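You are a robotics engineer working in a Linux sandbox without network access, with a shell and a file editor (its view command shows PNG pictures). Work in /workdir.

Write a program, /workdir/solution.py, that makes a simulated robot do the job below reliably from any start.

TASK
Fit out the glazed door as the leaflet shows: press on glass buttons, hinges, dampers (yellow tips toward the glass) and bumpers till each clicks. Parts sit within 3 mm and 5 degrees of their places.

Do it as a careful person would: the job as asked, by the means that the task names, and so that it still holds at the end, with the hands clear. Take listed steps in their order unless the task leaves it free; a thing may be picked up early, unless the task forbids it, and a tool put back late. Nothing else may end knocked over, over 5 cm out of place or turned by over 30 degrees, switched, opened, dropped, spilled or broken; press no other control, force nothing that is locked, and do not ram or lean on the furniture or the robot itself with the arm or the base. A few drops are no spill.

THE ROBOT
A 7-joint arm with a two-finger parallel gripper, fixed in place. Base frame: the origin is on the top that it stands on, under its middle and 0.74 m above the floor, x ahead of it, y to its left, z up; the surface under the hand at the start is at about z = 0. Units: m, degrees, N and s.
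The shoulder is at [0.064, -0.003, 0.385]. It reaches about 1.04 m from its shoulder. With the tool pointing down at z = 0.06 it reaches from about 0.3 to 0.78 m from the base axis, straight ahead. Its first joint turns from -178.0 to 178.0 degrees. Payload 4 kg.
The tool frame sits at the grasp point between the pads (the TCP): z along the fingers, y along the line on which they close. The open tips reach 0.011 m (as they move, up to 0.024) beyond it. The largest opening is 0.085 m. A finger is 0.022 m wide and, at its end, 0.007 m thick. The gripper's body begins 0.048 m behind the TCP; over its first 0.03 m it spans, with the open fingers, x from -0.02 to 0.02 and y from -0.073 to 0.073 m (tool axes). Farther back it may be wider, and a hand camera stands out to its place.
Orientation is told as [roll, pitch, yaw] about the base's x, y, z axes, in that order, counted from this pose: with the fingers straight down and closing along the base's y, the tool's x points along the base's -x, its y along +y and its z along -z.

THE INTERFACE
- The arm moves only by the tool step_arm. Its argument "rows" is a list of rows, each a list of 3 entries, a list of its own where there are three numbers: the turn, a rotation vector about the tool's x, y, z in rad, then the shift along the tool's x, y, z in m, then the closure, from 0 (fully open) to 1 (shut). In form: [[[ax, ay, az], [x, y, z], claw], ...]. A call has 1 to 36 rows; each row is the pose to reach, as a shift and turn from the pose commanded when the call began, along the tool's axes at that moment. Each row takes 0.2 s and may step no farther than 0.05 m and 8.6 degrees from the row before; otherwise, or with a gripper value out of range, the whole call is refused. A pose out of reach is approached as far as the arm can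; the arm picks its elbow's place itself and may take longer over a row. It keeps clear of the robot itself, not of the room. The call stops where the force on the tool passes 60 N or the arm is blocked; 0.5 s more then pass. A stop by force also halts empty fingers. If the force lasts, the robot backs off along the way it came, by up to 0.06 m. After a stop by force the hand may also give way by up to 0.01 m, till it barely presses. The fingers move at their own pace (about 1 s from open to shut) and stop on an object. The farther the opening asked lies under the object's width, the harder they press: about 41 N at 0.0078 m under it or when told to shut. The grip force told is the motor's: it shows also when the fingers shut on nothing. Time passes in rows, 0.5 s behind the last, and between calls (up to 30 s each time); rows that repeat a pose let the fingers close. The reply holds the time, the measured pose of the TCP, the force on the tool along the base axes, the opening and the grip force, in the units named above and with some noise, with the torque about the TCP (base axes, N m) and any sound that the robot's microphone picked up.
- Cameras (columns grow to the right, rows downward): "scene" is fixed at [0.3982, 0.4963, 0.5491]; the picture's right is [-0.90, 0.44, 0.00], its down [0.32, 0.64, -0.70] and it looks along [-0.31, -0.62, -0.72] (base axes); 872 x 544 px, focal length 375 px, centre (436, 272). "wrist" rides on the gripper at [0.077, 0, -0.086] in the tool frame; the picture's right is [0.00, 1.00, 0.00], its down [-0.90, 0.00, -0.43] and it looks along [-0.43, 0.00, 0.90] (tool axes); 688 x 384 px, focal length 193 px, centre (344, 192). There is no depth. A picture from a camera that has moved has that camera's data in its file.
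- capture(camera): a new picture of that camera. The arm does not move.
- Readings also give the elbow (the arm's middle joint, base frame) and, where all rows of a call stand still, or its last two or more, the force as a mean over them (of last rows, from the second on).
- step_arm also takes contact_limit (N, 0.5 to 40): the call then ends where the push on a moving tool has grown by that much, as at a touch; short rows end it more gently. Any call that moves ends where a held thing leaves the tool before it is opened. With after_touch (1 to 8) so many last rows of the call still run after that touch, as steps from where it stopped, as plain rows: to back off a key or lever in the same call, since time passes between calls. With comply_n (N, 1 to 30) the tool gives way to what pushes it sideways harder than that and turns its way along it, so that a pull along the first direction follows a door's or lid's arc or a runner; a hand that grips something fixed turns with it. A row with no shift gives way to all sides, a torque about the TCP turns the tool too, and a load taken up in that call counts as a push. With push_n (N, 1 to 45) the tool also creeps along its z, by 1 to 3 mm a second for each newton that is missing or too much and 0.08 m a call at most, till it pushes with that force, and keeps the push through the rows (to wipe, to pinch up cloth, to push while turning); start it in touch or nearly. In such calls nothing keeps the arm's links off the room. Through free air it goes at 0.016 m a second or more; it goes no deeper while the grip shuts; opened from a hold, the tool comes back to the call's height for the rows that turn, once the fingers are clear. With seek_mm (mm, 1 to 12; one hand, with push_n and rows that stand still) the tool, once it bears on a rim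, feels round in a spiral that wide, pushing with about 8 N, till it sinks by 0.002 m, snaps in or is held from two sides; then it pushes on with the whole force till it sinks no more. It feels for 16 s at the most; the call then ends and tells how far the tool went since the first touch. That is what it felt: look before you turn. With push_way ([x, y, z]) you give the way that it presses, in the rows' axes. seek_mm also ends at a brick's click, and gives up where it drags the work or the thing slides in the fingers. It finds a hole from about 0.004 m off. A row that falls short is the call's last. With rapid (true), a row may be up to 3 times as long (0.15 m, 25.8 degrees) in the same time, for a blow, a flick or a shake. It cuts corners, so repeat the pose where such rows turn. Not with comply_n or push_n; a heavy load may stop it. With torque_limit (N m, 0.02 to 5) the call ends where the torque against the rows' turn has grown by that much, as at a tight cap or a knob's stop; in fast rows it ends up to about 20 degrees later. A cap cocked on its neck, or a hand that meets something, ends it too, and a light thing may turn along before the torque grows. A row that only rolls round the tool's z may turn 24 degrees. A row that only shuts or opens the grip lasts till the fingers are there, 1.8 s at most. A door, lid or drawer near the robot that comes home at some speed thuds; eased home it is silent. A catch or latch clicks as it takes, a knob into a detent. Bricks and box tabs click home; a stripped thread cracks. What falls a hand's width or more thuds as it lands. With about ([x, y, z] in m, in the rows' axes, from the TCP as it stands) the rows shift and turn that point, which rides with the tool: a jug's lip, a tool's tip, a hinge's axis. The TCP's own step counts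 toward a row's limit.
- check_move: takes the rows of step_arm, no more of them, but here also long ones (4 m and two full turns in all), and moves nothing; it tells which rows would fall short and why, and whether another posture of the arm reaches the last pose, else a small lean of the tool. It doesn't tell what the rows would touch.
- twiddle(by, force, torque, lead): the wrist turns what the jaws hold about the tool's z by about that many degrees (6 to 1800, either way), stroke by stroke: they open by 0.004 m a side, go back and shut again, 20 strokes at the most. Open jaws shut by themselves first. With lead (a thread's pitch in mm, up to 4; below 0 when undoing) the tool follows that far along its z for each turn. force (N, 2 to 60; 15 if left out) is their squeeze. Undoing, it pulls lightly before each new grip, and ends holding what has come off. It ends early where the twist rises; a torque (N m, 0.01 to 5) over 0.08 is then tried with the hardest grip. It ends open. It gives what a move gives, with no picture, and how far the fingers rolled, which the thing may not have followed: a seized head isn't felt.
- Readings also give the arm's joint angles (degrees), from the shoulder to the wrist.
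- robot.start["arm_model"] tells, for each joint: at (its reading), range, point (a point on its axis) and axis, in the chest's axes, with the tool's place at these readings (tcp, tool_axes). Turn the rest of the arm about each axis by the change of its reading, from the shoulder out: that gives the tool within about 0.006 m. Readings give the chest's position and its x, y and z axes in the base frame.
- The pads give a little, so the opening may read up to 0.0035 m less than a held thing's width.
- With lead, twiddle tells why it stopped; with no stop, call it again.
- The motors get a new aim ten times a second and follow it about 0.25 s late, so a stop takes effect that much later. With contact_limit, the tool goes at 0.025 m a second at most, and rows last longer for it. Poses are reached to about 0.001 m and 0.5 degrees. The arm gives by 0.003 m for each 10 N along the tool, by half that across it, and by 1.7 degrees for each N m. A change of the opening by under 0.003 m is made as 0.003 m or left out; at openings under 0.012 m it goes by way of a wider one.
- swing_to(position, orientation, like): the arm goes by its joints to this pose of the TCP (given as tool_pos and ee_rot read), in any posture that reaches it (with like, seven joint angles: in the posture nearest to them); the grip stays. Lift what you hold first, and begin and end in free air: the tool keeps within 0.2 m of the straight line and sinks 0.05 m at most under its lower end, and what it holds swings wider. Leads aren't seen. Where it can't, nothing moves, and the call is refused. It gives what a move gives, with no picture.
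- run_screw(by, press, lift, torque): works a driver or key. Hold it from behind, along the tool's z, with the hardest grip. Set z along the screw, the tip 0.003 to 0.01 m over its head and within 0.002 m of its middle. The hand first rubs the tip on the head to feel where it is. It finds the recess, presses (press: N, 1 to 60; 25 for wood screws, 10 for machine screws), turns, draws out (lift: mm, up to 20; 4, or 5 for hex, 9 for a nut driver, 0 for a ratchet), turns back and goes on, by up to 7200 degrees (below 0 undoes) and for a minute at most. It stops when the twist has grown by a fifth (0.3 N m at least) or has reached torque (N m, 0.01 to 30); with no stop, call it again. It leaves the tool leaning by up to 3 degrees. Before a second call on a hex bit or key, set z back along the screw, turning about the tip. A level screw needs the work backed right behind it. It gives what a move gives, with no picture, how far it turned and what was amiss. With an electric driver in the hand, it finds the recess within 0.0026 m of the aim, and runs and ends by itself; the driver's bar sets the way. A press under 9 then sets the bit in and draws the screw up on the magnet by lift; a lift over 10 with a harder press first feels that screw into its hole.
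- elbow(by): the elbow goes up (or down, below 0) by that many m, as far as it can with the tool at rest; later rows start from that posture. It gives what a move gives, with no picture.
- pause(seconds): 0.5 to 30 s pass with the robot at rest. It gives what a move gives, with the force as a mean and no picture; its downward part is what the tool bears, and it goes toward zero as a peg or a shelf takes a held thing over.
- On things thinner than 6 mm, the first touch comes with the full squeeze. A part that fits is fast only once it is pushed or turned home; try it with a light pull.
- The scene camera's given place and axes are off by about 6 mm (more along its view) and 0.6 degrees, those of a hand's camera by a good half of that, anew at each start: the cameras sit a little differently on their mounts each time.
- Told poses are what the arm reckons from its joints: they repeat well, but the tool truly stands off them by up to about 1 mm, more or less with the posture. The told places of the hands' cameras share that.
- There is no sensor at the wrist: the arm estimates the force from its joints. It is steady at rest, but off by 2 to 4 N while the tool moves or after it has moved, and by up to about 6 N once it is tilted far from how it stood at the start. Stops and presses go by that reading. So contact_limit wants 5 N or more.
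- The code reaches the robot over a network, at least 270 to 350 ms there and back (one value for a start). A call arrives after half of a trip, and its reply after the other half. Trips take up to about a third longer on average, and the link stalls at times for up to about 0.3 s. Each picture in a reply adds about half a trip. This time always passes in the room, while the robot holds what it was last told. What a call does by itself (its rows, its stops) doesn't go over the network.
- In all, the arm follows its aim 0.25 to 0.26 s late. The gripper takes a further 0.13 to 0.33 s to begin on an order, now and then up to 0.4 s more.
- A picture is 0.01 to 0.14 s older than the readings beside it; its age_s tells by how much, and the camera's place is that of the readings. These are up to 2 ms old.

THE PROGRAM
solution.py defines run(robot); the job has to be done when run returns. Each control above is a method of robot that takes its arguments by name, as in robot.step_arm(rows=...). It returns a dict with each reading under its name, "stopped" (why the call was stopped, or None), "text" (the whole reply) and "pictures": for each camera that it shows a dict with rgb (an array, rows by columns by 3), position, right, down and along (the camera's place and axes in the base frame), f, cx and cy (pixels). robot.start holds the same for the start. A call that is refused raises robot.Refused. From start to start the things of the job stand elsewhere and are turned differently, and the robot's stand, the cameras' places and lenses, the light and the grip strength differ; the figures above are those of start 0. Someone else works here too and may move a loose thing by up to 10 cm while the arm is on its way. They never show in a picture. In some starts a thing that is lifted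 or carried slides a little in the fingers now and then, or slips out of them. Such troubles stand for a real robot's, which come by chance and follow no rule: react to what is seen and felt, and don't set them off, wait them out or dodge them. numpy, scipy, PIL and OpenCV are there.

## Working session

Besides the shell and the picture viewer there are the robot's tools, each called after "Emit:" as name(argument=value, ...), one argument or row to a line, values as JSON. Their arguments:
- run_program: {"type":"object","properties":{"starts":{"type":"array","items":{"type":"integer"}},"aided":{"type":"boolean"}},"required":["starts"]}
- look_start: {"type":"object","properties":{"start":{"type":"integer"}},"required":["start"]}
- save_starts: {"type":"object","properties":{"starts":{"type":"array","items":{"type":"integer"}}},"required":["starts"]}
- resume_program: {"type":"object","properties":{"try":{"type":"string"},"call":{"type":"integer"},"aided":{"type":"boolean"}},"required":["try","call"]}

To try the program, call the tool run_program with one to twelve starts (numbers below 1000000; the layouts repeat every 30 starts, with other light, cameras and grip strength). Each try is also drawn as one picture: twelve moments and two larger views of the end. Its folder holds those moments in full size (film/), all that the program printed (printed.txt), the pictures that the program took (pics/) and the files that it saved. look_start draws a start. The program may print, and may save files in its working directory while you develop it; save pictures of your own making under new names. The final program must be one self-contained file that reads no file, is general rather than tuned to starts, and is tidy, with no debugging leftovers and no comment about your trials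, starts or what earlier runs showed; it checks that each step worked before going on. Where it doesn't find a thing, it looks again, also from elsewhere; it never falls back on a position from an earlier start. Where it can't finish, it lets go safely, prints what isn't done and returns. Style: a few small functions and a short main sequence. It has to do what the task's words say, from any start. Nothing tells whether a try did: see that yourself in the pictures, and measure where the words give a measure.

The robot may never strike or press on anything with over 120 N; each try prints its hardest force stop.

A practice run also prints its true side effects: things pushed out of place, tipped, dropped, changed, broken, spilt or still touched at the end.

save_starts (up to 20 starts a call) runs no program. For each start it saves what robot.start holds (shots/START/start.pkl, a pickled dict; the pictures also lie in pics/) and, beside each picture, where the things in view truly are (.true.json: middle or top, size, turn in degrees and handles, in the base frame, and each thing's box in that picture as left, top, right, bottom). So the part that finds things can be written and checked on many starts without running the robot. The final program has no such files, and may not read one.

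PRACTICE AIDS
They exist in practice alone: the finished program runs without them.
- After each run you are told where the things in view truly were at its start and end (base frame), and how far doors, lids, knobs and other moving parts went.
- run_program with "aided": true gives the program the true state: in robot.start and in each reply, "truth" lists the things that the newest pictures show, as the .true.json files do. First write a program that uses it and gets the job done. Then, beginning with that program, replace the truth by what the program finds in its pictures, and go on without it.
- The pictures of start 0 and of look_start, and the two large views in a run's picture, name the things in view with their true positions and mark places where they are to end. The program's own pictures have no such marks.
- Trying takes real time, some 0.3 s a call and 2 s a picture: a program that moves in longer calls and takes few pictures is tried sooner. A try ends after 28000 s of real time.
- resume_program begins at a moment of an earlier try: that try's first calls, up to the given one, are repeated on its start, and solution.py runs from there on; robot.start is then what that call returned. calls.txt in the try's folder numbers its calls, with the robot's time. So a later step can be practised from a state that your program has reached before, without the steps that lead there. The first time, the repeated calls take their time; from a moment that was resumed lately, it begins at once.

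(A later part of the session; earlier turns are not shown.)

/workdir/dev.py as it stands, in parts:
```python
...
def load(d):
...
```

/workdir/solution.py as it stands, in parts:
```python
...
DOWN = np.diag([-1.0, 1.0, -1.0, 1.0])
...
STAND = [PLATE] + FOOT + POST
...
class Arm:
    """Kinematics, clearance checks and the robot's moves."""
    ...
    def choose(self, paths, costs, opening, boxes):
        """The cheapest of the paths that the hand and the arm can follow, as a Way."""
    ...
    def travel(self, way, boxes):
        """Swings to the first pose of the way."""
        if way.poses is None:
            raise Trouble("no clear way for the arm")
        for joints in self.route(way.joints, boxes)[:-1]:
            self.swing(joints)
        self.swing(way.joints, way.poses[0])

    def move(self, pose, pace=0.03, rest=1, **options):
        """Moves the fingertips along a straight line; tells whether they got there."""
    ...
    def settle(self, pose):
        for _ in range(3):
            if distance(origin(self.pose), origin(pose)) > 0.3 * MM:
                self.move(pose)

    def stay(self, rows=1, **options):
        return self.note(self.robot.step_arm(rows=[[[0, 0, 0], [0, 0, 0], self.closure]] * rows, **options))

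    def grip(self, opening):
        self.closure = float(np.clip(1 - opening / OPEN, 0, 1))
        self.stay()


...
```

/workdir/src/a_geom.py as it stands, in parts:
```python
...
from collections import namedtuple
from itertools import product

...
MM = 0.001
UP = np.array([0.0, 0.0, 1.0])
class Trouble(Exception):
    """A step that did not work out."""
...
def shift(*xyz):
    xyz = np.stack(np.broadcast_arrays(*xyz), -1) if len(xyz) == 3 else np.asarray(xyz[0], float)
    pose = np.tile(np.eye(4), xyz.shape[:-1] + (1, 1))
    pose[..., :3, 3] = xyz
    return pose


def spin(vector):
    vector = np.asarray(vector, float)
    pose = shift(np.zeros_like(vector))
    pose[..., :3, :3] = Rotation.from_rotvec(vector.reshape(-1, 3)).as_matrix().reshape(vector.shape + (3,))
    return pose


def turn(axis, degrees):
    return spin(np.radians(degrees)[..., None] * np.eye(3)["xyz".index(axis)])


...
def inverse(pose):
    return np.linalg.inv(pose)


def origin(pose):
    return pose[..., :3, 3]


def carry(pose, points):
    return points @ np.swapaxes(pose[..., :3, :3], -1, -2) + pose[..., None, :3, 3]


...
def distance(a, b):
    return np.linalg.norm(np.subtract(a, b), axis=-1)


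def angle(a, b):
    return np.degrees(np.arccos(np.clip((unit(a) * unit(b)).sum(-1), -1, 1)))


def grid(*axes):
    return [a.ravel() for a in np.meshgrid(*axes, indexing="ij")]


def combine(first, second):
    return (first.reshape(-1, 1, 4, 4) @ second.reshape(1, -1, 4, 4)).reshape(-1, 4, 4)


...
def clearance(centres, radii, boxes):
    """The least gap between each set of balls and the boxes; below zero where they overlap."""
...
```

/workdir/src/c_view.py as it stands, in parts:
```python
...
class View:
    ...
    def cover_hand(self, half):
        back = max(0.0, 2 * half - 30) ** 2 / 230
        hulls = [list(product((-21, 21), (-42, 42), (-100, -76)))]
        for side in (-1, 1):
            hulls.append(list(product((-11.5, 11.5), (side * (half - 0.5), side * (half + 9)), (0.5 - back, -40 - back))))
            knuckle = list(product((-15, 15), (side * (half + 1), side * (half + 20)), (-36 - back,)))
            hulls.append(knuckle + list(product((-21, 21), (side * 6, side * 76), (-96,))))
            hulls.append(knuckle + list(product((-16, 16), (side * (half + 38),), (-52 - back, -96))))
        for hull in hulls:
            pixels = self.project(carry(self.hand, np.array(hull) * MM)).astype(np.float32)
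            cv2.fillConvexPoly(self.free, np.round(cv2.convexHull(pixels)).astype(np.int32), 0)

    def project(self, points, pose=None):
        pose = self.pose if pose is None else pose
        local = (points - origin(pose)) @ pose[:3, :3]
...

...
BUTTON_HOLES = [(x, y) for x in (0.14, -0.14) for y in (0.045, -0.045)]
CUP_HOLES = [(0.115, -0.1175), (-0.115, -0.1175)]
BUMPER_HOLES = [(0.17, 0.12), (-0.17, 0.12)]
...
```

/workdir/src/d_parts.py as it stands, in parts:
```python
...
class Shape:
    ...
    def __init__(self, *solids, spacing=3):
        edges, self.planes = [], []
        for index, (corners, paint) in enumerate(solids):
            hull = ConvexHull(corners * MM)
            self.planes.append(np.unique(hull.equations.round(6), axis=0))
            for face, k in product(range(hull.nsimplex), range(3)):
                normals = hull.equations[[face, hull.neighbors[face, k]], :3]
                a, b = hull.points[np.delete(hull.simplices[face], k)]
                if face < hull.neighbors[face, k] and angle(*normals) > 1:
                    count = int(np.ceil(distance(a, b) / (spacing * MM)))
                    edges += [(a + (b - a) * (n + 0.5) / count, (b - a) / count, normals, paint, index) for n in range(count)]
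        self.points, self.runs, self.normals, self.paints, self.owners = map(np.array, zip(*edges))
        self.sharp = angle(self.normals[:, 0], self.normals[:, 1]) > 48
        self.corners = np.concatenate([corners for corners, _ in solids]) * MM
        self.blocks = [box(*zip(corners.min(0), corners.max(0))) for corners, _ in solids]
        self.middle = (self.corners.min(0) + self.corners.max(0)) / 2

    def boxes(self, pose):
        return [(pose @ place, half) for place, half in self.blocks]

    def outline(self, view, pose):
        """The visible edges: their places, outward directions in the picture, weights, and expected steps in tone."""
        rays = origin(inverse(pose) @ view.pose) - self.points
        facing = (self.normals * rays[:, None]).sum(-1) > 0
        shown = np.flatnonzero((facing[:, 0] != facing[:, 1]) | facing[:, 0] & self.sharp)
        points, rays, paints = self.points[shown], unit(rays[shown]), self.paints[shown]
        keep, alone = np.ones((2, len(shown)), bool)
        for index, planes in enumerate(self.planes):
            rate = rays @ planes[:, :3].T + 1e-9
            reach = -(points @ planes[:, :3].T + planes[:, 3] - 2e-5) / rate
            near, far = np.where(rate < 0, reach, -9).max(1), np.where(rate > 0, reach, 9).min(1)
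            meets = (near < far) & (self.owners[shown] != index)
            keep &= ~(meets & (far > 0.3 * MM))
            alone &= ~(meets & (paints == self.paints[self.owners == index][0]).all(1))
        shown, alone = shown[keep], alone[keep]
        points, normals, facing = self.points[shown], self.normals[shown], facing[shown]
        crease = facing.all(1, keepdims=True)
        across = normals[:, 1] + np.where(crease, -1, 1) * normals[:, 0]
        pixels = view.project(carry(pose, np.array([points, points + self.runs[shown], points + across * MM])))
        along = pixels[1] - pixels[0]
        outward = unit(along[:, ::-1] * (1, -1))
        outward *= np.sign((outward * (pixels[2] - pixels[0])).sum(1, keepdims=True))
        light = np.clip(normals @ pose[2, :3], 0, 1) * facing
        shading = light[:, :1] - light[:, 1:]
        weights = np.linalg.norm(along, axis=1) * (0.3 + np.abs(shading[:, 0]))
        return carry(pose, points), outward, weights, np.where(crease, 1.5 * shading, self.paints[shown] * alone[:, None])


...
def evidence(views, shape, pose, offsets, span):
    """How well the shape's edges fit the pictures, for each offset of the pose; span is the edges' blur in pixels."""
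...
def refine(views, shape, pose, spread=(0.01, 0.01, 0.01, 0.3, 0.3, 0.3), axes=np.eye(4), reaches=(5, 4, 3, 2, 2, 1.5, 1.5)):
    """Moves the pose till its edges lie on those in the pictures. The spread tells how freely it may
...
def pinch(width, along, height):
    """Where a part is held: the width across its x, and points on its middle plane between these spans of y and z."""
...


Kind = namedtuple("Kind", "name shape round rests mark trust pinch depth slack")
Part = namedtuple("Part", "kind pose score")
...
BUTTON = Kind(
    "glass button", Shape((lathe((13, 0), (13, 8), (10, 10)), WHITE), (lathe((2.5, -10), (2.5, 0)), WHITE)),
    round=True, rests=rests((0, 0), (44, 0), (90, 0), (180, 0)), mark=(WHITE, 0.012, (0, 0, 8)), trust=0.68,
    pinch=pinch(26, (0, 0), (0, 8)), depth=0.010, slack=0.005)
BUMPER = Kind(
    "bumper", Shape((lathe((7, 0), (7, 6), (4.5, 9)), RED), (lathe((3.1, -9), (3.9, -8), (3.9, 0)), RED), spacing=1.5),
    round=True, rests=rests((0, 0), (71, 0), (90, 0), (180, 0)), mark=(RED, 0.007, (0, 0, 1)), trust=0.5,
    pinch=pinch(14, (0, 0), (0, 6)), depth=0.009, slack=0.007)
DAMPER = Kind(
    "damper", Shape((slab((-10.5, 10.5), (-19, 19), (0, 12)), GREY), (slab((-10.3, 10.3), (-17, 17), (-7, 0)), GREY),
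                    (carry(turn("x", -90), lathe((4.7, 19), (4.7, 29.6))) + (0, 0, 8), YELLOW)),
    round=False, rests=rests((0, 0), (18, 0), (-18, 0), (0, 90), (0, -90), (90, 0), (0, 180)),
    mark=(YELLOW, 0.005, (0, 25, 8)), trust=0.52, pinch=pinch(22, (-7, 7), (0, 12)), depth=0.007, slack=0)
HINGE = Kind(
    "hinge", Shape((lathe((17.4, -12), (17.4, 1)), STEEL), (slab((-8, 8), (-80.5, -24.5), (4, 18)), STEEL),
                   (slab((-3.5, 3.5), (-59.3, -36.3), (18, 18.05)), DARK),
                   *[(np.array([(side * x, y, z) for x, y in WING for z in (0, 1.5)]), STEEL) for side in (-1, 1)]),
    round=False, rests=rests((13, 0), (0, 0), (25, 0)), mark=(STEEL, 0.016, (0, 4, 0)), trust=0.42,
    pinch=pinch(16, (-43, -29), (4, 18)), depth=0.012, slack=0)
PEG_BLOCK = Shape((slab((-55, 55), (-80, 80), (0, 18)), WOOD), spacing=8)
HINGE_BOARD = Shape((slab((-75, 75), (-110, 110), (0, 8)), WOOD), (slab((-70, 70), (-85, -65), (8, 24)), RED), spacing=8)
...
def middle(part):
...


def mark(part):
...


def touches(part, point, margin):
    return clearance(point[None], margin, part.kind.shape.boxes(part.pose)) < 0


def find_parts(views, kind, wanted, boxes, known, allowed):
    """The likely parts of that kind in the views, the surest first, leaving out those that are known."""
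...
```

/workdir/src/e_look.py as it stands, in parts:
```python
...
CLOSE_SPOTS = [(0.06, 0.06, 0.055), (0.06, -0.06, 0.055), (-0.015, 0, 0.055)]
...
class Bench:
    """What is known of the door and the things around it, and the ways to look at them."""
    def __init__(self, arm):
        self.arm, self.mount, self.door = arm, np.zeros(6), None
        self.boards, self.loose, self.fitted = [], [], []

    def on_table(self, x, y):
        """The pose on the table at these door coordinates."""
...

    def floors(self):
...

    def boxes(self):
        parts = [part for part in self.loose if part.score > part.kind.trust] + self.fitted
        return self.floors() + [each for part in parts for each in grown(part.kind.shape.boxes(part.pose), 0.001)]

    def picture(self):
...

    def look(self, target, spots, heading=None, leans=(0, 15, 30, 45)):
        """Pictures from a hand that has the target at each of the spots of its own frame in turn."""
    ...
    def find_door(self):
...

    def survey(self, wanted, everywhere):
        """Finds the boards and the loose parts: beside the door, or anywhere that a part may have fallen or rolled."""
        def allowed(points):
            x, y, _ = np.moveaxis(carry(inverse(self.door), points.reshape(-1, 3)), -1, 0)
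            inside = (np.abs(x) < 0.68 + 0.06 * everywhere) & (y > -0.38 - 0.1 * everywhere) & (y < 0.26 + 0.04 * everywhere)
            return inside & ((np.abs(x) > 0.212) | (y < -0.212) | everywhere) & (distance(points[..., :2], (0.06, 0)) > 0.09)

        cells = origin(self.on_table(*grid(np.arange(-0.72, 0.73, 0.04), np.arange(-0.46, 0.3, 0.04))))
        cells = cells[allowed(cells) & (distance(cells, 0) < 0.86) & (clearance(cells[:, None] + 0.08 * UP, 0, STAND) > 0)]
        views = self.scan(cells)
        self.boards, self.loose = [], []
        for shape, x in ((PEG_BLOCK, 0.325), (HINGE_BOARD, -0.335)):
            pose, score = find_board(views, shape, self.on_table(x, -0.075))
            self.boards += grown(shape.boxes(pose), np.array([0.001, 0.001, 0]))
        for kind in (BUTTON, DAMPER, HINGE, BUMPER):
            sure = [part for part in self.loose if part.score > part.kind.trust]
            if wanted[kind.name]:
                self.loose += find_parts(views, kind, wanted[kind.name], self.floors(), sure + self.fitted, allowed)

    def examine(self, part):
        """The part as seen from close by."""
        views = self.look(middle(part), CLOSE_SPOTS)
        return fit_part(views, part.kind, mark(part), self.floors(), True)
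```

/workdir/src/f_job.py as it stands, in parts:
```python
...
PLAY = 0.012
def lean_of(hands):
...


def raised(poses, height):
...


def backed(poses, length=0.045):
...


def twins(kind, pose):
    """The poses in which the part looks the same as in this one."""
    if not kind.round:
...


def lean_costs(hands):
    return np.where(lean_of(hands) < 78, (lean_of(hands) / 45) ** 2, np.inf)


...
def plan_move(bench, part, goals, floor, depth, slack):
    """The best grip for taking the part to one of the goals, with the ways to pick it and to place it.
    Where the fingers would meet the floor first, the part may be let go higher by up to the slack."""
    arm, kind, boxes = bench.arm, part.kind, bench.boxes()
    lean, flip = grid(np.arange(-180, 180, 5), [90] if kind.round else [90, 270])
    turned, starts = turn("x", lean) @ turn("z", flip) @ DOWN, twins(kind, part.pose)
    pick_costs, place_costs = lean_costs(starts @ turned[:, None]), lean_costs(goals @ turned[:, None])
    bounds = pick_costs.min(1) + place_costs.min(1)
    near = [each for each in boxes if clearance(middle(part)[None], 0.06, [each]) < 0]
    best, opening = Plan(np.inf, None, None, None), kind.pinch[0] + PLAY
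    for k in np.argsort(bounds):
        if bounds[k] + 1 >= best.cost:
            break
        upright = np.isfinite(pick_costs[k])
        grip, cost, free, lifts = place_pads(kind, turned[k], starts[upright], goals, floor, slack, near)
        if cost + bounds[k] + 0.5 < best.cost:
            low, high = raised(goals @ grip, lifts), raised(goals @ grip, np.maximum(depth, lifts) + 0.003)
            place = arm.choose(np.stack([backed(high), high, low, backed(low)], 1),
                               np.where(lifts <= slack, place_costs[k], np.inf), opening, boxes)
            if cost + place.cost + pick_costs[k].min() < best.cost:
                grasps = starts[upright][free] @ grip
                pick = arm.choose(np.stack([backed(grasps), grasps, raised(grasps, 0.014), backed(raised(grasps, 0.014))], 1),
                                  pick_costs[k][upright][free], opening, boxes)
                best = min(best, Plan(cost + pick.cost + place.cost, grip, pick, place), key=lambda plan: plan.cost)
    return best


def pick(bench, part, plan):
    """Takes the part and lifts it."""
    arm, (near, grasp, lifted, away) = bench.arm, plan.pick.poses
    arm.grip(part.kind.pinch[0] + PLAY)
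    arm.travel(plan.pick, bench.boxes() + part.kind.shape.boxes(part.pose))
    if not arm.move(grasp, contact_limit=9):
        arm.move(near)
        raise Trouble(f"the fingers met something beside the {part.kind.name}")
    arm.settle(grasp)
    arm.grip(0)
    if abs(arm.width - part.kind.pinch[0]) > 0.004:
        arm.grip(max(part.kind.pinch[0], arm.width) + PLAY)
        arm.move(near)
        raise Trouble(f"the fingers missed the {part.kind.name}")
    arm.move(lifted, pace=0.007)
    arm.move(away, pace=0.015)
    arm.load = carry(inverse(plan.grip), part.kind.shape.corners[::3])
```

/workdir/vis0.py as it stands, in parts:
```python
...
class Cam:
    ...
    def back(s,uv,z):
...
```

View /workdir/v/a.png

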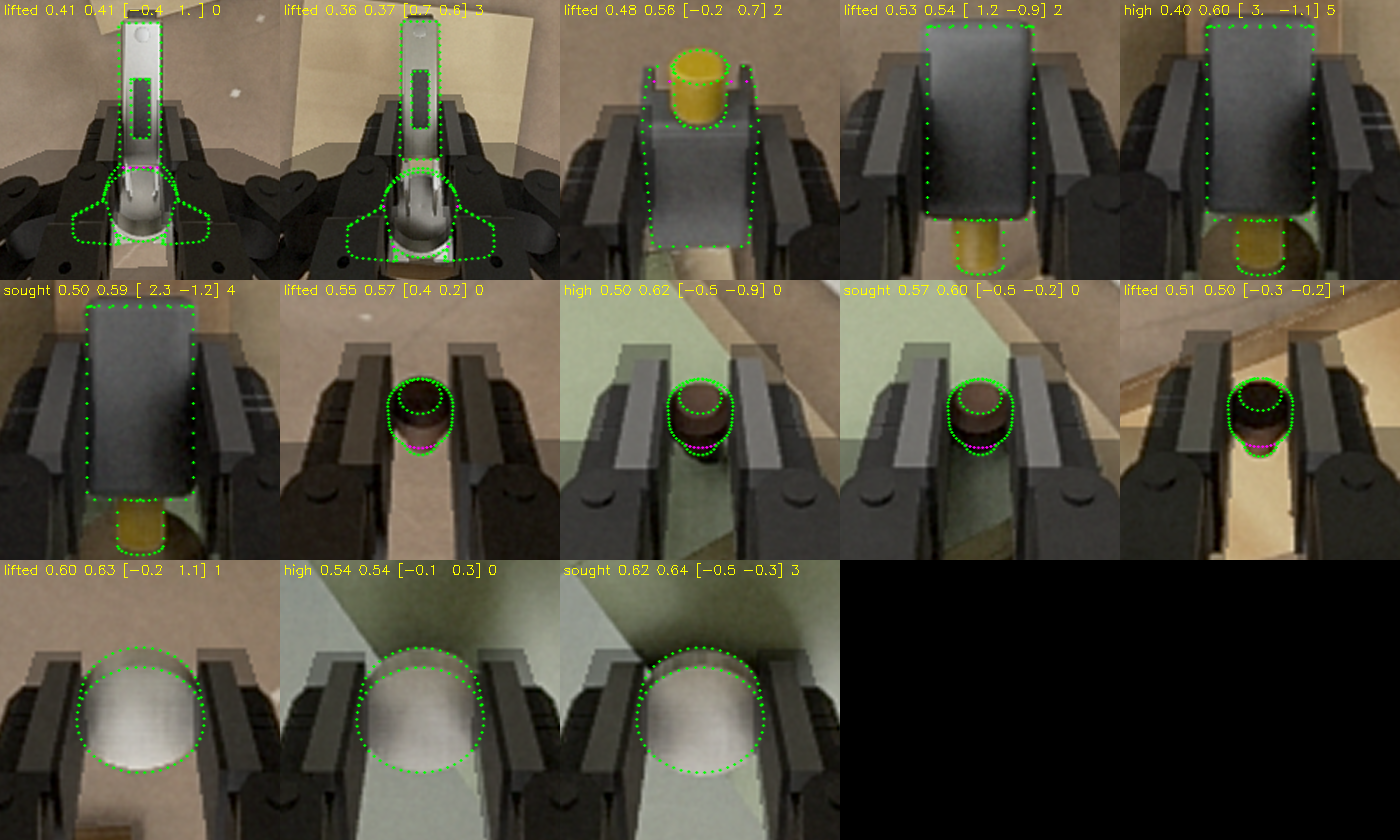

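```bash
cd /workdir; python - <<'E'
p='/workdir/src/d_parts.py'; s=open(p).read()
s=s.replace("trust pinch depth slack","trust pinch depth slack press")
s=s.replace("depth=0.010, slack=0.005)","depth=0.010, slack=0.005, press=(0, (0, 0, 10)))")
s=s.replace("depth=0.009, slack=0.007)","depth=0.009, slack=0.006, press=(0, (0, 0, 9)))")
s=s.replace("depth=0.007, slack=0)","depth=0.007, slack=0,\n    press=(0, (0, 0, 13)))")
s=s.replace("depth=0.012, slack=0)","depth=0.012, slack=0, press=(0.038, (0, 6, 1.5)))")
open(p,'w').write(s)
p='/workdir/src/c_view.py'; s=open(p).read()
s=s.replace('''            pixels = self.project(carry(self.hand, np.array(hull) * MM)).astype(np.float32)
            cv2.fillConvexPoly(self.free, np.round(cv2.convexHull(pixels)).astype(np.int32), 0)
''','''            self.paint(hull, 0)
        if half < 14:
            self.paint(list(product((-11, 11), (-half + 0.5, half - 0.5), (5, -34))), 1)

    def paint(self, corners, value):
        pixels = self.project(carry(self.hand, np.array(corners) * MM)).astype(np.float32)
        cv2.fillConvexPoly(self.free, np.round(cv2.convexHull(pixels)).astype(np.int32), value)
''')
open(p,'w').write(s)
p='/workdir/src/e_look.py'; s=open(p).read()
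s=s.replace("self.boards, self.loose, self.fitted = [], [], []","self.boards, self.loose, self.fitted = [], [], []\n        self.surveys, self.stale = 0, True")
s=s.replace('''    def survey(self, wanted, everywhere):
        """Finds the boards and the loose parts: beside the door, or anywhere that a part may have fallen or rolled."""
''','''    def survey(self):
        """Finds the boards and the loose parts: beside the door at first, later wherever one may have fallen."""
        everywhere, self.surveys, self.stale = self.surveys > 0, self.surveys + 1, False

''')
s=s.replace('''            if wanted[kind.name]:
                self.loose += find_parts(views, kind, wanted[kind.name], self.floors(), sure + self.fitted, allowed)
''','''            wanted = sum(each is kind for each, _ in SEATS) - sum(part.kind is kind for part in self.fitted)
            self.loose += find_parts(views, kind, wanted, self.floors(), sure + self.fitted, allowed) if wanted else []
''')
a=s.index('    def examine')
s=s[:a]+'''    def locate(self, kind):
        """A loose part of that kind as seen from close by; it leaves the list of loose parts."""
        if self.stale:
            self.survey()
        for guess in [part for part in self.loose if part.kind is kind][:4]:
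            try:
                views = self.look(middle(guess), CLOSE_SPOTS)
            except Trouble:
                continue
            self.loose = [part for part in self.loose if part is not guess]
            part = fit_part(views, kind, mark(guess), self.floors(), True)
            if part.score > kind.trust and not any(touches(other, middle(part), 0) for other in self.fitted):
                return settled(part)
            if guess.score > kind.trust + 0.1:
                break
        self.stale = True
        raise Trouble(f"no {kind.name} was found where one was expected")
'''
open(p,'w').write(s)
p='/workdir/src/d_parts.py'; s=open(p).read()
s=s.replace('''PEG_BLOCK =''','''SEATS = ([(BUTTON, shift(x, y, 0)) for x, y in BUTTON_HOLES] + [(HINGE, shift(x, y, 0)) for x, y in CUP_HOLES]
         + [(DAMPER, shift(x, y - 0.0478, 0.018)) for x, y in CUP_HOLES] + [(BUMPER, shift(x, y, 0)) for x, y in BUMPER_HOLES])
PEG_BLOCK =''')
s=s.replace('''def touches(''','''def settled(part):
    """The part, stood quite straight where it is nearly so."""
    if part.kind is HINGE or abs(part.pose[2, 2]) < np.cos(np.radians(9)):
        return part
    straighten = spin(np.cross(part.pose[:3, 2], UP * np.sign(part.pose[2, 2])))
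    pivot = shift(origin(part.pose @ shift(part.kind.pinch[1].mean(0))))
    return part._replace(pose=pivot @ straighten @ inverse(pivot) @ part.pose)


def touches(''')
open(p,'w').write(s)

p='/workdir/src/f_job.py'; s=open(p).read()
s=s.replace('''def lean_costs(hands):''','''def slants(kind, pose):
    """Poses from which closing fingers bring the part into line, and what each costs."""
    if kind.round:
        return twins(kind, pose), 0
    roll, pivot = np.array([0, -10, 10, -20, 20]), shift(kind.pinch[1].mean(0))
    return pose @ pivot @ turn("y", roll) @ inverse(pivot), (roll / 12) ** 2


def hand_turns(kind):
    """The hand's orientations in a part's frame that close along its x."""
    lean, flip = grid(np.arange(-180, 180, 5), [90] if kind.round else [90, 270])
    return turn("x", lean) @ turn("z", flip) @ DOWN


def lean_costs(hands):''')
s=s.replace('''    lean, flip = grid(np.arange(-180, 180, 5), [90] if kind.round else [90, 270])
    turned, starts = turn("x", lean) @ turn("z", flip) @ DOWN, twins(kind, part.pose)
    pick_costs, place_costs = lean_costs(starts @ turned[:, None]), lean_costs(goals @ turned[:, None])
''','''    turned, (starts, extra) = hand_turns(kind), slants(kind, part.pose)
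    pick_costs, place_costs = lean_costs(starts @ turned[:, None]) + extra, lean_costs(goals @ turned[:, None])
''')
a=s.index('def pick(')
s=s[:a]+'''def plan_set_down(bench, part):
    """A plan for laying the part on an open spot of the table, as near to upright as one move can bring it."""
    kind, spots = part.kind, origin(bench.on_table(*grid(np.arange(-0.56, 0.57, 0.04), np.arange(-0.3, 0.1, 0.04))))
    room = clearance(spots[:, None] + 0.01 * UP, 0, bench.boxes()[1:] + STAND)
    merit = np.minimum(room, 0.11) - 0.3 * np.abs(distance(spots, 0) - 0.53) - 0.05 * distance(spots, middle(part))
    spots = spots[np.argsort(-merit)[[0, 3, 8]]]
    yaws = np.degrees(np.arctan2(spots[:, 1:2], spots[:, :1])) + 90 + np.arange(-105, 106, 30)
    for rest in kind.rests:
        goals = (shift(spots)[:, None] @ turn("z", yaws)).reshape(-1, 4, 4) @ rest @ shift(-kind.shape.middle)
        goals[:, 2, 3] += spots[0, 2] - carry(goals, kind.shape.corners)[..., 2].min(1)
        plan = plan_move(bench, part, goals, spots[0, 2], 0.012, 0.004)
        if plan.grip is not None:
            return plan
    raise Trouble(f"the {kind.name} cannot be gripped where it lies")


def pick(bench, part, plan):
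    """Takes the part, if it is still there, and lifts it."""
    arm, kind, (near, grasp, lifted, away) = bench.arm, part.kind, plan.pick.poses
    arm.grip(kind.pinch[0] + PLAY)
    arm.travel(plan.pick, bench.boxes() + kind.shape.boxes(part.pose))
    arm.move(near, rest=2)
    if not still_there(bench.picture(), part):
        raise Trouble(f"the {kind.name} is no longer where it was")
    if not arm.move(grasp, contact_limit=9):
        arm.move(near)
        raise Trouble(f"the fingers met something beside the {kind.name}")
    arm.settle(grasp)
    arm.grip(0)
    if abs(arm.width - kind.pinch[0]) > 0.004:
        arm.grip(max(kind.pinch[0], arm.width) + PLAY)
        arm.move(near)
        raise Trouble(f"the fingers missed the {kind.name}")
    arm.load = carry(inverse(plan.grip), kind.shape.corners[::3])
    arm.move(lifted, pace=0.007)
    arm.move(away, pace=0.015)


def still_there(view, part):
    offsets = np.stack(grid(*[np.arange(-2, 3) * MM] * 2, [0]), -1)
    return evidence([view], part.kind.shape, part.pose, offsets, 1.2).max() > 0.55 * part.score


def in_hand(bench, kind, held):
    """The part's pose in the hand, seen anew in case it has slid."""
    arm = bench.arm
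    arm.stay(2)
    if abs(arm.width - kind.pinch[0]) > 0.004:
        raise Trouble(f"the {kind.name} has left the fingers")
    view, pose = bench.picture(), arm.pose @ held
    pose = refine([view], kind.shape, pose, (0.002, 1e-5, 0.002, 1e-5, 0.06, 1e-5), arm.pose)
    return held


def let_go(arm, away):
    """Opens the fingers a little and draws the hand back."""
    arm.grip(arm.width + PLAY)
    arm.load = arm.load[:0]
    arm.move(away, pace=0.015)


def lay_down(bench, way):
    """Lowers the held part along the way till it touches, and lets it go."""
    arm, (_, high, low, away) = bench.arm, way.poses
    arm.travel(way, bench.boxes())
    arm.move(high)
    arm.move(low, contact_limit=6)
    let_go(arm, away)


def push_down(arm, force, **options):
    arm.stay(4, push_n=force, push_way=(-arm.pose[2, :3]).tolist(), **options)


def insert(bench, kind, plan):
    """Carries the held part to its seat, feels it in, pushes it down and lets it go."""
    arm, held, (_, high, low, away) = bench.arm, inverse(plan.grip), plan.place.poses
    arm.travel(plan.place, bench.boxes())
    held = in_hand(bench, kind, held)
    high = high @ inverse(plan.grip) @ inverse(held)
    arm.move(high)
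    arm.settle(high)
    push_down(arm, 14, seek_mm=3)
    let_go(arm, raised(backed(arm.pose), 0.003))


def press(bench, part, force):
    """Presses the part home with the fingertips."""
    arm, (opening, point) = bench.arm, part.kind.press
    hands = combine(twins(part.kind, part.pose) @ shift(np.array(point) * MM), hand_turns(part.kind))
    hands = hands[lean_of(hands) < 65]
    hands = hands @ shift(0.011 * np.clip(hands[:, 2, 0] / 0.15, -1, 1), 0, 0)
    above = raised(hands, 0.005)
    way = arm.choose(np.stack([backed(above), above], 1), 2 * lean_costs(hands), opening, bench.boxes())
    arm.travel(way, bench.boxes() + part.kind.shape.boxes(part.pose))
    arm.grip(opening)
    arm.move(way.poses[1])
    arm.settle(way.poses[1])
    push_down(arm, force)
    arm.move(way.poses[1])
    arm.move(way.poses[0])


def inspect(bench, kind, seat):
    """The part at the seat, or None where none sits there."""
    views = bench.look(origin(seat @ shift(kind.shape.middle)), CLOSE_SPOTS)
    offsets = np.stack(grid(*[np.arange(-2, 3) * 1.5 * MM] * 2, np.arange(0, 5) * 2 * MM), -1)
    pose, score = best_fit(views, kind.exposed, seat[None], offsets, 2, 1, (0.01, 0.01, 0.01, 0.05, 0.05, 0.1))
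    part = Part(kind, pose, score)
    return part if score > 0.75 * kind.trust and distance(origin(pose)[:2], origin(seat)[:2]) < 0.003 else None


def drive_home(bench, kind, seat, clicks):
    """Checks the part at its seat and presses it till it has clicked since that count of clicks."""
    for force in (25, 40, None):
        part = inspect(bench, kind, seat)
        if part is None:
            break
        if (bench.arm.clicks > clicks or force is None) and part.pose[2, 3] - seat[2, 3] < 0.002:
            return
        if force:
            press(bench, part, force)
    raise Trouble(f"the {kind.name} did not go home")


def recover(bench, plan):
    """Puts back what is still held, or opens the hand; what lies where is no longer sure."""
    arm, bench.stale = bench.arm, True
    arm.stay(2)
    if len(arm.load) and arm.width > 0.005:
        lay_down(bench, plan.pick._replace(poses=plan.pick.poses[[3, 2, 1, 0]]))
    arm.load = arm.load[:0]


def install(bench, kind, seat):
    """Fits one part of that kind at the seat, starting over after each mishap."""
    for _ in range(8):
        plan = None
        try:
            part = bench.locate(kind)
            plan = plan_move(bench, part, twins(kind, seat), bench.door[2, 3], kind.depth, kind.slack)
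            if plan.grip is None:
                plan = plan_set_down(bench, part)
                pick(bench, part, plan)
                lay_down(bench, plan.place)
                bench.loose.insert(0, part._replace(pose=plan.place.poses[2] @ inverse(plan.grip)))
                continue
            pick(bench, part, plan)
            clicks = bench.arm.clicks
            insert(bench, kind, plan)
            drive_home(bench, kind, seat, clicks)
            bench.fitted.append(Part(kind, seat, 1))
            return
        except Trouble as trouble:
            print(f"Trying again: {trouble}.")
            recover(bench, plan)
    raise Trouble(f"a {kind.name} could not be fitted")


def run(robot):
    bench = Bench(Arm(robot))
    try:
        bench.find_door()
        for kind, seat in SEATS:
            install(bench, kind, bench.door @ seat)
    except Trouble as trouble:
        print(f"Stopped: {trouble}. Not fitted: {', '.join(kind.name for kind, _ in SEATS[len(bench.fitted):])}.")
'''
open(p,'w').write(s)

# edges below the door's face are hidden once a part is seated
p='/workdir/src/d_parts.py'; s=open(p).read()
s=s.replace("kind.exposed","kind.shape")
s=s.replace('''        shown = np.flatnonzero((facing[:, 0] != facing[:, 1]) | facing[:, 0] & self.sharp)
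''','''        shown = np.flatnonzero(((facing[:, 0] != facing[:, 1]) | facing[:, 0] & self.sharp) & (self.points[:, 2] > self.sunk))
''')
s=s.replace('''        self.blocks = [box''','''        self.sunk = -1
        self.blocks = [box''')
s=s.replace('''    def boxes(self, pose):''','''    def seated(self):
        """The shape without what lies below its seat."""
        shape = copy(self)
        shape.sunk = -0.1 * MM
        return shape

    def boxes(self, pose):''')
open(p,'w').write(s)
p='/workdir/src/f_job.py'; s=open(p).read(); s=s.replace("kind.exposed","kind.shape.seated()"); open(p,'w').write(s)
p='/workdir/src/a_geom.py'; s=open(p).read(); s=s.replace("from itertools","from copy import copy\nfrom itertools"); open(p,'w').write(s)
E
cat > debug.py <<'E'


# ================================================================ practice only
import pickle,time
np.set_printoptions(precision=3,suppress=True,linewidth=220)
_T0=time.time(); _S={'pics':[],'ev':[],'truth':{},'tag':''}
_N={'glass button':'glass button','bumper':'door bumper','hinge':'cup hinge','damper':'clip-on damper'}
_log=open('log.txt','w')
def _say(*a):
    print(f"[{_S['arm'].reply['time_s']:.0f} c{_S['calls']} r{time.time()-_T0:.0f}]",*a,file=_log,flush=True)
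def _rel(a,b):
    d=inverse(a)@b; return np.r_[origin(d)*1e3,np.degrees(Rotation.from_matrix(d[:3,:3]).as_rotvec())].round(1)
def _true(kind,c):
    T=[t for t in _S.get('last',[]) if t['name']==_N[kind.name]]
    if not T: return ''
    t=min(T,key=lambda t:distance(t['centre'],c)); return f"err {((c-t['centre'])*1e3).round(1)} true tilt {t.get('tilt')} yaw {t['yaw']}"
def _wrap(owner,name,after=None,before=None):
    f=getattr(owner,name) if owner else globals()[name]
    def g(*a,**k):
        old=_S['tag']; _S['tag']=name; n=len(_S['pics'])
        if before: before(*a,**k)
        try: r=f(*a,**k)
        except Trouble as e:
            _say('  !',name,e); raise
        finally: _S['tag']=old
        if after: after(r,*a,**k)
        return r
    setattr(owner,name,g) if owner else globals().__setitem__(name,g)
def _ev(what,kind,pose,n,**k): _S['ev'].append(dict(what=what,kind=kind.name,pose=pose,pics=list(range(len(_S['pics'])-n,len(_S['pics']))),t=_S['arm'].reply['time_s'],**k))
class _Spy:
    def __init__(s,r): s.r=r; s.start=r.start; s.Refused=r.Refused
    def __getattr__(s,n):
        def f(**k):
            try: r=getattr(s.r,n)(**k)
            except s.r.Refused as e:
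                _S['calls']+=1; _say('  refused',n,str(e)[:40],_S['arm'].joints.round(),np.round(k.get('like',0))); raise
            _S['calls']+=1
            if n=='capture':
                p=dict(r['pictures'][k['camera']]); p['rgb']=cv2.imencode('.jpg',p['rgb'],[cv2.IMWRITE_JPEG_QUALITY,97,cv2.IMWRITE_JPEG_SAMPLING_FACTOR,cv2.IMWRITE_JPEG_SAMPLING_FACTOR_444])[1]
                _S['pics'].append(dict(tag=_S['tag'],pic=p,hand=_S['arm'].pose,width=_S['arm'].width,truth=r.get('truth'),t=_S['arm'].reply['time_s'])); _S['last']=r.get('truth') or []
            if r.get('heard') or (r.get('stopped') and 'push_n' not in k): _say('   ',n,'heard',r.get('heard'),'stopped',str(r.get('stopped'))[:90],'w',r.get('grip_width'))
            return r
        return f
_tilt=lambda P:round(float(angle(P[:3,2],UP)))
_wrap(Bench,'find_door',lambda r,b:_say('door',origin(b.door),round(np.degrees(np.arctan2(b.door[1,0],b.door[0,0])),2),b.mount))
_wrap(Bench,'survey',lambda r,b:(_say('survey',[(p.kind.name[-6:],*(middle(p)[:2]*1e3).round().astype(int).tolist(),round(float(p.score),2)) for p in b.loose if p.score>p.kind.trust*.9]),_S['ev'].append(dict(what='survey',boards=b.boards,loose=[(p.kind.name,p.pose,p.score) for p in b.loose],t=b.arm.reply['time_s']))))
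_wrap(Bench,'locate')
_fp=fit_part
def fit_part(views,kind,place,boxes,close):
    p=_fp(views,kind,place,boxes,close)
    if close: _say('seen',kind.name,middle(p),'tilt',_tilt(p.pose),'score',round(p.score,2),_true(kind,middle(p))); _ev('seen',kind,p.pose,len(views),place=place)
    return p
def _plan(r,b,part,goals,floor,*a):
    _S['goal']=None if r.grip is None else r.place.poses[2]@inverse(r.grip); _S['plan']=r; _S['kind']=part.kind
    if r.grip is not None: _S['goal'][2,3]=goals[0,2,3]
    _S['ev'].append(dict(what='plan',kind=part.kind.name,pose=part.pose,goals=goals,args=(floor,*a),boxes=b.boxes(),joints=b.arm.joints,ok=r.grip is not None))
    _say('  plan','seat' if floor>.02 else f'table tilt {_tilt(goals[0])}',round(r.cost,1),*(() if r.grip is None else ('leans',round(lean_of(r.pick.poses[1])),round(lean_of(r.place.poses[1])),'grip',(origin(r.grip)*1e3).round(1))))
_wrap(None,'plan_move',_plan)
_wrap(None,'still_there',lambda r,v,p:(_ev('near',p.kind,p.pose,1),_say('  near',r,evidence([v],p.kind.shape,p.pose,np.zeros((1,3)),1.2),_true(p.kind,middle(p)))))
_wrap(None,'pick',lambda r,b,p,pl:_say('  picked w',b.arm.width))
def _inh(r,b,kind,held):
    _S['held']=r; _ev('held',kind,b.arm.pose@held,1,new=b.arm.pose@r); _say('  held',_rel(held,r),_true(kind,carry(b.arm.pose@r,kind.shape.middle[None])[0]))
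_wrap(None,'in_hand',_inh)
def _pd(r,arm,force,**k):
    q=arm.reply; _say('  push',force,k,'F',q.get('mean force',q['force']),'w',q['grip_width'],str(q['stopped'])[17:45],q.get('the tool went since the first touch'),_rel(_S['goal'],arm.pose@_S['held']) if len(arm.load) else arm.pose[2,3].round(4))
_wrap(None,'push_down',_pd)
_bf=best_fit
def best_fit(views,shape,guesses,*a):
    r=_bf(views,shape,guesses,*a); _S['bf']=r; return r
_wrap(None,'inspect',lambda r,b,kind,seat:(_ev('inspect',kind,_S['bf'][0],3,seat=seat),_say('  inspect',r is not None,round(_S['bf'][1],2),_rel(seat,_S['bf'][0]),_true(kind,carry(seat,kind.shape.middle[None])[0]))))
for _n in('press','lay_down','insert','recover'): _wrap(None,_n)
_wrap(None,'install',lambda r,b,kind,seat:_say('DONE',kind.name))
_init=Bench.__init__
def _binit(s,arm): _init(s,arm); _S['arm']=arm; _S['bench']=s
Bench.__init__=_binit
_run=run
def run(robot):
    _S['calls']=0
    try: _run(_Spy(robot))
    finally:
        b=_S['bench']; pickle.dump(dict(pics=_S['pics'],ev=_S['ev'],door=b.door,mount=b.mount),open('data.pkl','wb')); print('fitted',len(b.fitted),'clicks',b.arm.clicks,'real',round(time.time()-_T0))
E
cat > build.sh <<'E'
cd /workdir; cat src/*.py $1 > solution.py; python -m pyflakes solution.py 2>/dev/null | head; python -c "import ast;ast.parse(open('/workdir/solution.py').read())"
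E
sh build.sh debug.py
```

```text
(no output)
```

Emit:
run_program(
  starts=[1,4],
  aided=true,
)

```text
start 1: the program ran to its end; ended at 2469 s after 1283 calls; force stops 0; side effects: none; picture: runs/018_start1/film.png
truly, at the start (base frame, m): glass button middle [0.2, -0.479, 0.018], turned 9.0 degrees; glass button middle [0.33, -0.543, 0.01], turned -114.0 degrees; glass button middle [0.533, -0.393, 0.01], turned 6.0 degrees; glass button middle [0.455, -0.347, 0.01], turned -37.0 degrees; cup hinge middle [0.145, 0.382, 0.011], turned -90.0 degrees; cup hinge middle [0.48, 0.254, 0.011], turned -66.0 degrees; clip-on damper middle [0.388, 0.283, 0.018], turned 165.0 degrees; clip-on damper middle [0.353, 0.14, 0.014], turned 158.0 degrees; door bumper middle [0.435, -0.492, 0.007], turned 171.0 degrees; peg block middle [0.272, -0.419, 0.009], turned -88.0 degrees; glazed door middle [0.36, -0.1, 0.025], turned -90.0 degrees; leaflet middle [0.657, -0.127, 0.133], turned -91.0 degrees
truly, at the end (base frame, m): glass button middle [0.405, 0.039, 0.034], turned 105.0 degrees; glass button middle [0.317, 0.043, 0.042], turned 117.0 degrees; glass button middle [0.315, -0.24, 0.034], turned -83.0 degrees; glass button middle [0.405, -0.241, 0.034], turned -27.0 degrees; cup hinge middle [0.145, 0.382, 0.011], turned -90.0 degrees; cup hinge middle [0.48, 0.254, 0.011], turned -66.0 degrees; clip-on damper middle [0.388, 0.283, 0.018], turned 165.0 degrees; clip-on damper middle [0.353, 0.14, 0.014], turned 158.0 degrees; hinge board middle [0.285, 0.235, 0.012], turned -90.0 degrees
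Trying again: the glass button is no longer where it was.
Trying again: the glass button did not go home.
Trying again: no glass button was found where one was expected.
Trying again: no glass button was found where one was expected.
Trying again: no glass button was found where one was expected.
Trying again: no glass button was found where one was expected.
Trying again: no glass button was found where one was expected.
Trying again: no glass button was found where one was expected.
Trying again: no glass button was found where one was expected.
Stopped: a glass button could not be fitted. Not fitted: glass button, hinge, hinge, damper, damper, bumper, bumper.
fitted 3 clicks 3 real 1057

start 4: the program ran to its end; ended at 53 s after 24 calls; force stops 0; side effects: none; picture: runs/018_start4/film.png
truly, at the start (base frame, m): glass button middle [0.198, -0.369, 0.018], turned 168.0 degrees; glass button middle [0.414, -0.377, 0.01], turned 51.0 degrees; glass button middle [0.354, -0.532, 0.01], turned 11.0 degrees; glass button middle [0.391, -0.324, 0.008], turned -114.0 degrees; cup hinge middle [0.223, 0.283, 0.023], turned -91.0 degrees; cup hinge middle [0.221, 0.205, 0.023], turned -91.0 degrees; clip-on damper middle [0.386, 0.228, 0.014], turned -12.0 degrees; clip-on damper middle [0.524, 0.239, 0.01], turned 110.0 degrees; door bumper middle [0.469, -0.524, 0.007], turned 65.0 degrees; door bumper middle [0.071, -0.35, 0.007], turned -52.0 degrees; leaflet middle [0.663, -0.124, 0.133], turned -88.0 degrees; glazed door middle [0.36, -0.1, 0.025], turned -90.0 degrees
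truly, at the end (base frame, m): glass button middle [0.198, -0.369, 0.018], turned 168.0 degrees; glass button middle [0.414, -0.377, 0.01], turned 51.0 degrees; glass button middle [0.354, -0.532, 0.01], turned 11.0 degrees; glass button middle [0.391, -0.324, 0.008], turned -114.0 degrees; cup hinge middle [0.223, 0.283, 0.023], turned -91.0 degrees; cup hinge middle [0.221, 0.205, 0.023], turned -91.0 degrees; clip-on damper middle [0.386, 0.228, 0.014], turned -12.0 degrees; clip-on damper middle [0.524, 0.239, 0.01], turned 110.0 degrees; door bumper middle [0.469, -0.524, 0.007], turned 65.0 degrees; door bumper middle [0.071, -0.35, 0.007], turned -52.0 degrees; glazed door middle [0.36, -0.1, 0.025], turned -90.0 degrees; peg block middle [0.248, -0.397, 0.009], turned -90.0 degrees; hinge board middle [0.263, 0.243, 0.012], turned -91.0 degrees
Stopped: too few of the door's holes were seen. Not fitted: glass button, glass button, glass button, glass button, hinge, hinge, damper, damper, bumper, bumper.
fitted 0 clicks 0 real 25
```

```bash
cd /workdir; ls; ls runs | tail -20; wc -l src/*.py debug.py dev.py
```

```text
ba.py
build.sh
cal1.npy
cal17.npy
collect.py
crop.py
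debug.py
dev.py
exp.py
fits.pkl
lib0.py
m.py
m2.py
mont.py
o1.txt
o2.txt
pics
plantest.py
probe.py
runs
shapeopt.py
shots
solution.py
src
start0
t.py
t2.py
v
vis0.py
011_start32
011_start34
011_start36
011_start39
011_start43
011_start45
011_start49
011_start53
011_start54
011_start56
011_start58
012_start1
013_start9
014_start0
014_start9
015_start0
016_start0
017_start0
018_start1
018_start4
   99 src/a_geom.py
  204 src/b_arm.py
  161 src/c_view.py
  279 src/d_parts.py
  126 src/e_look.py
  257 src/f_job.py
   81 debug.py
   50 dev.py
 1257 total
```

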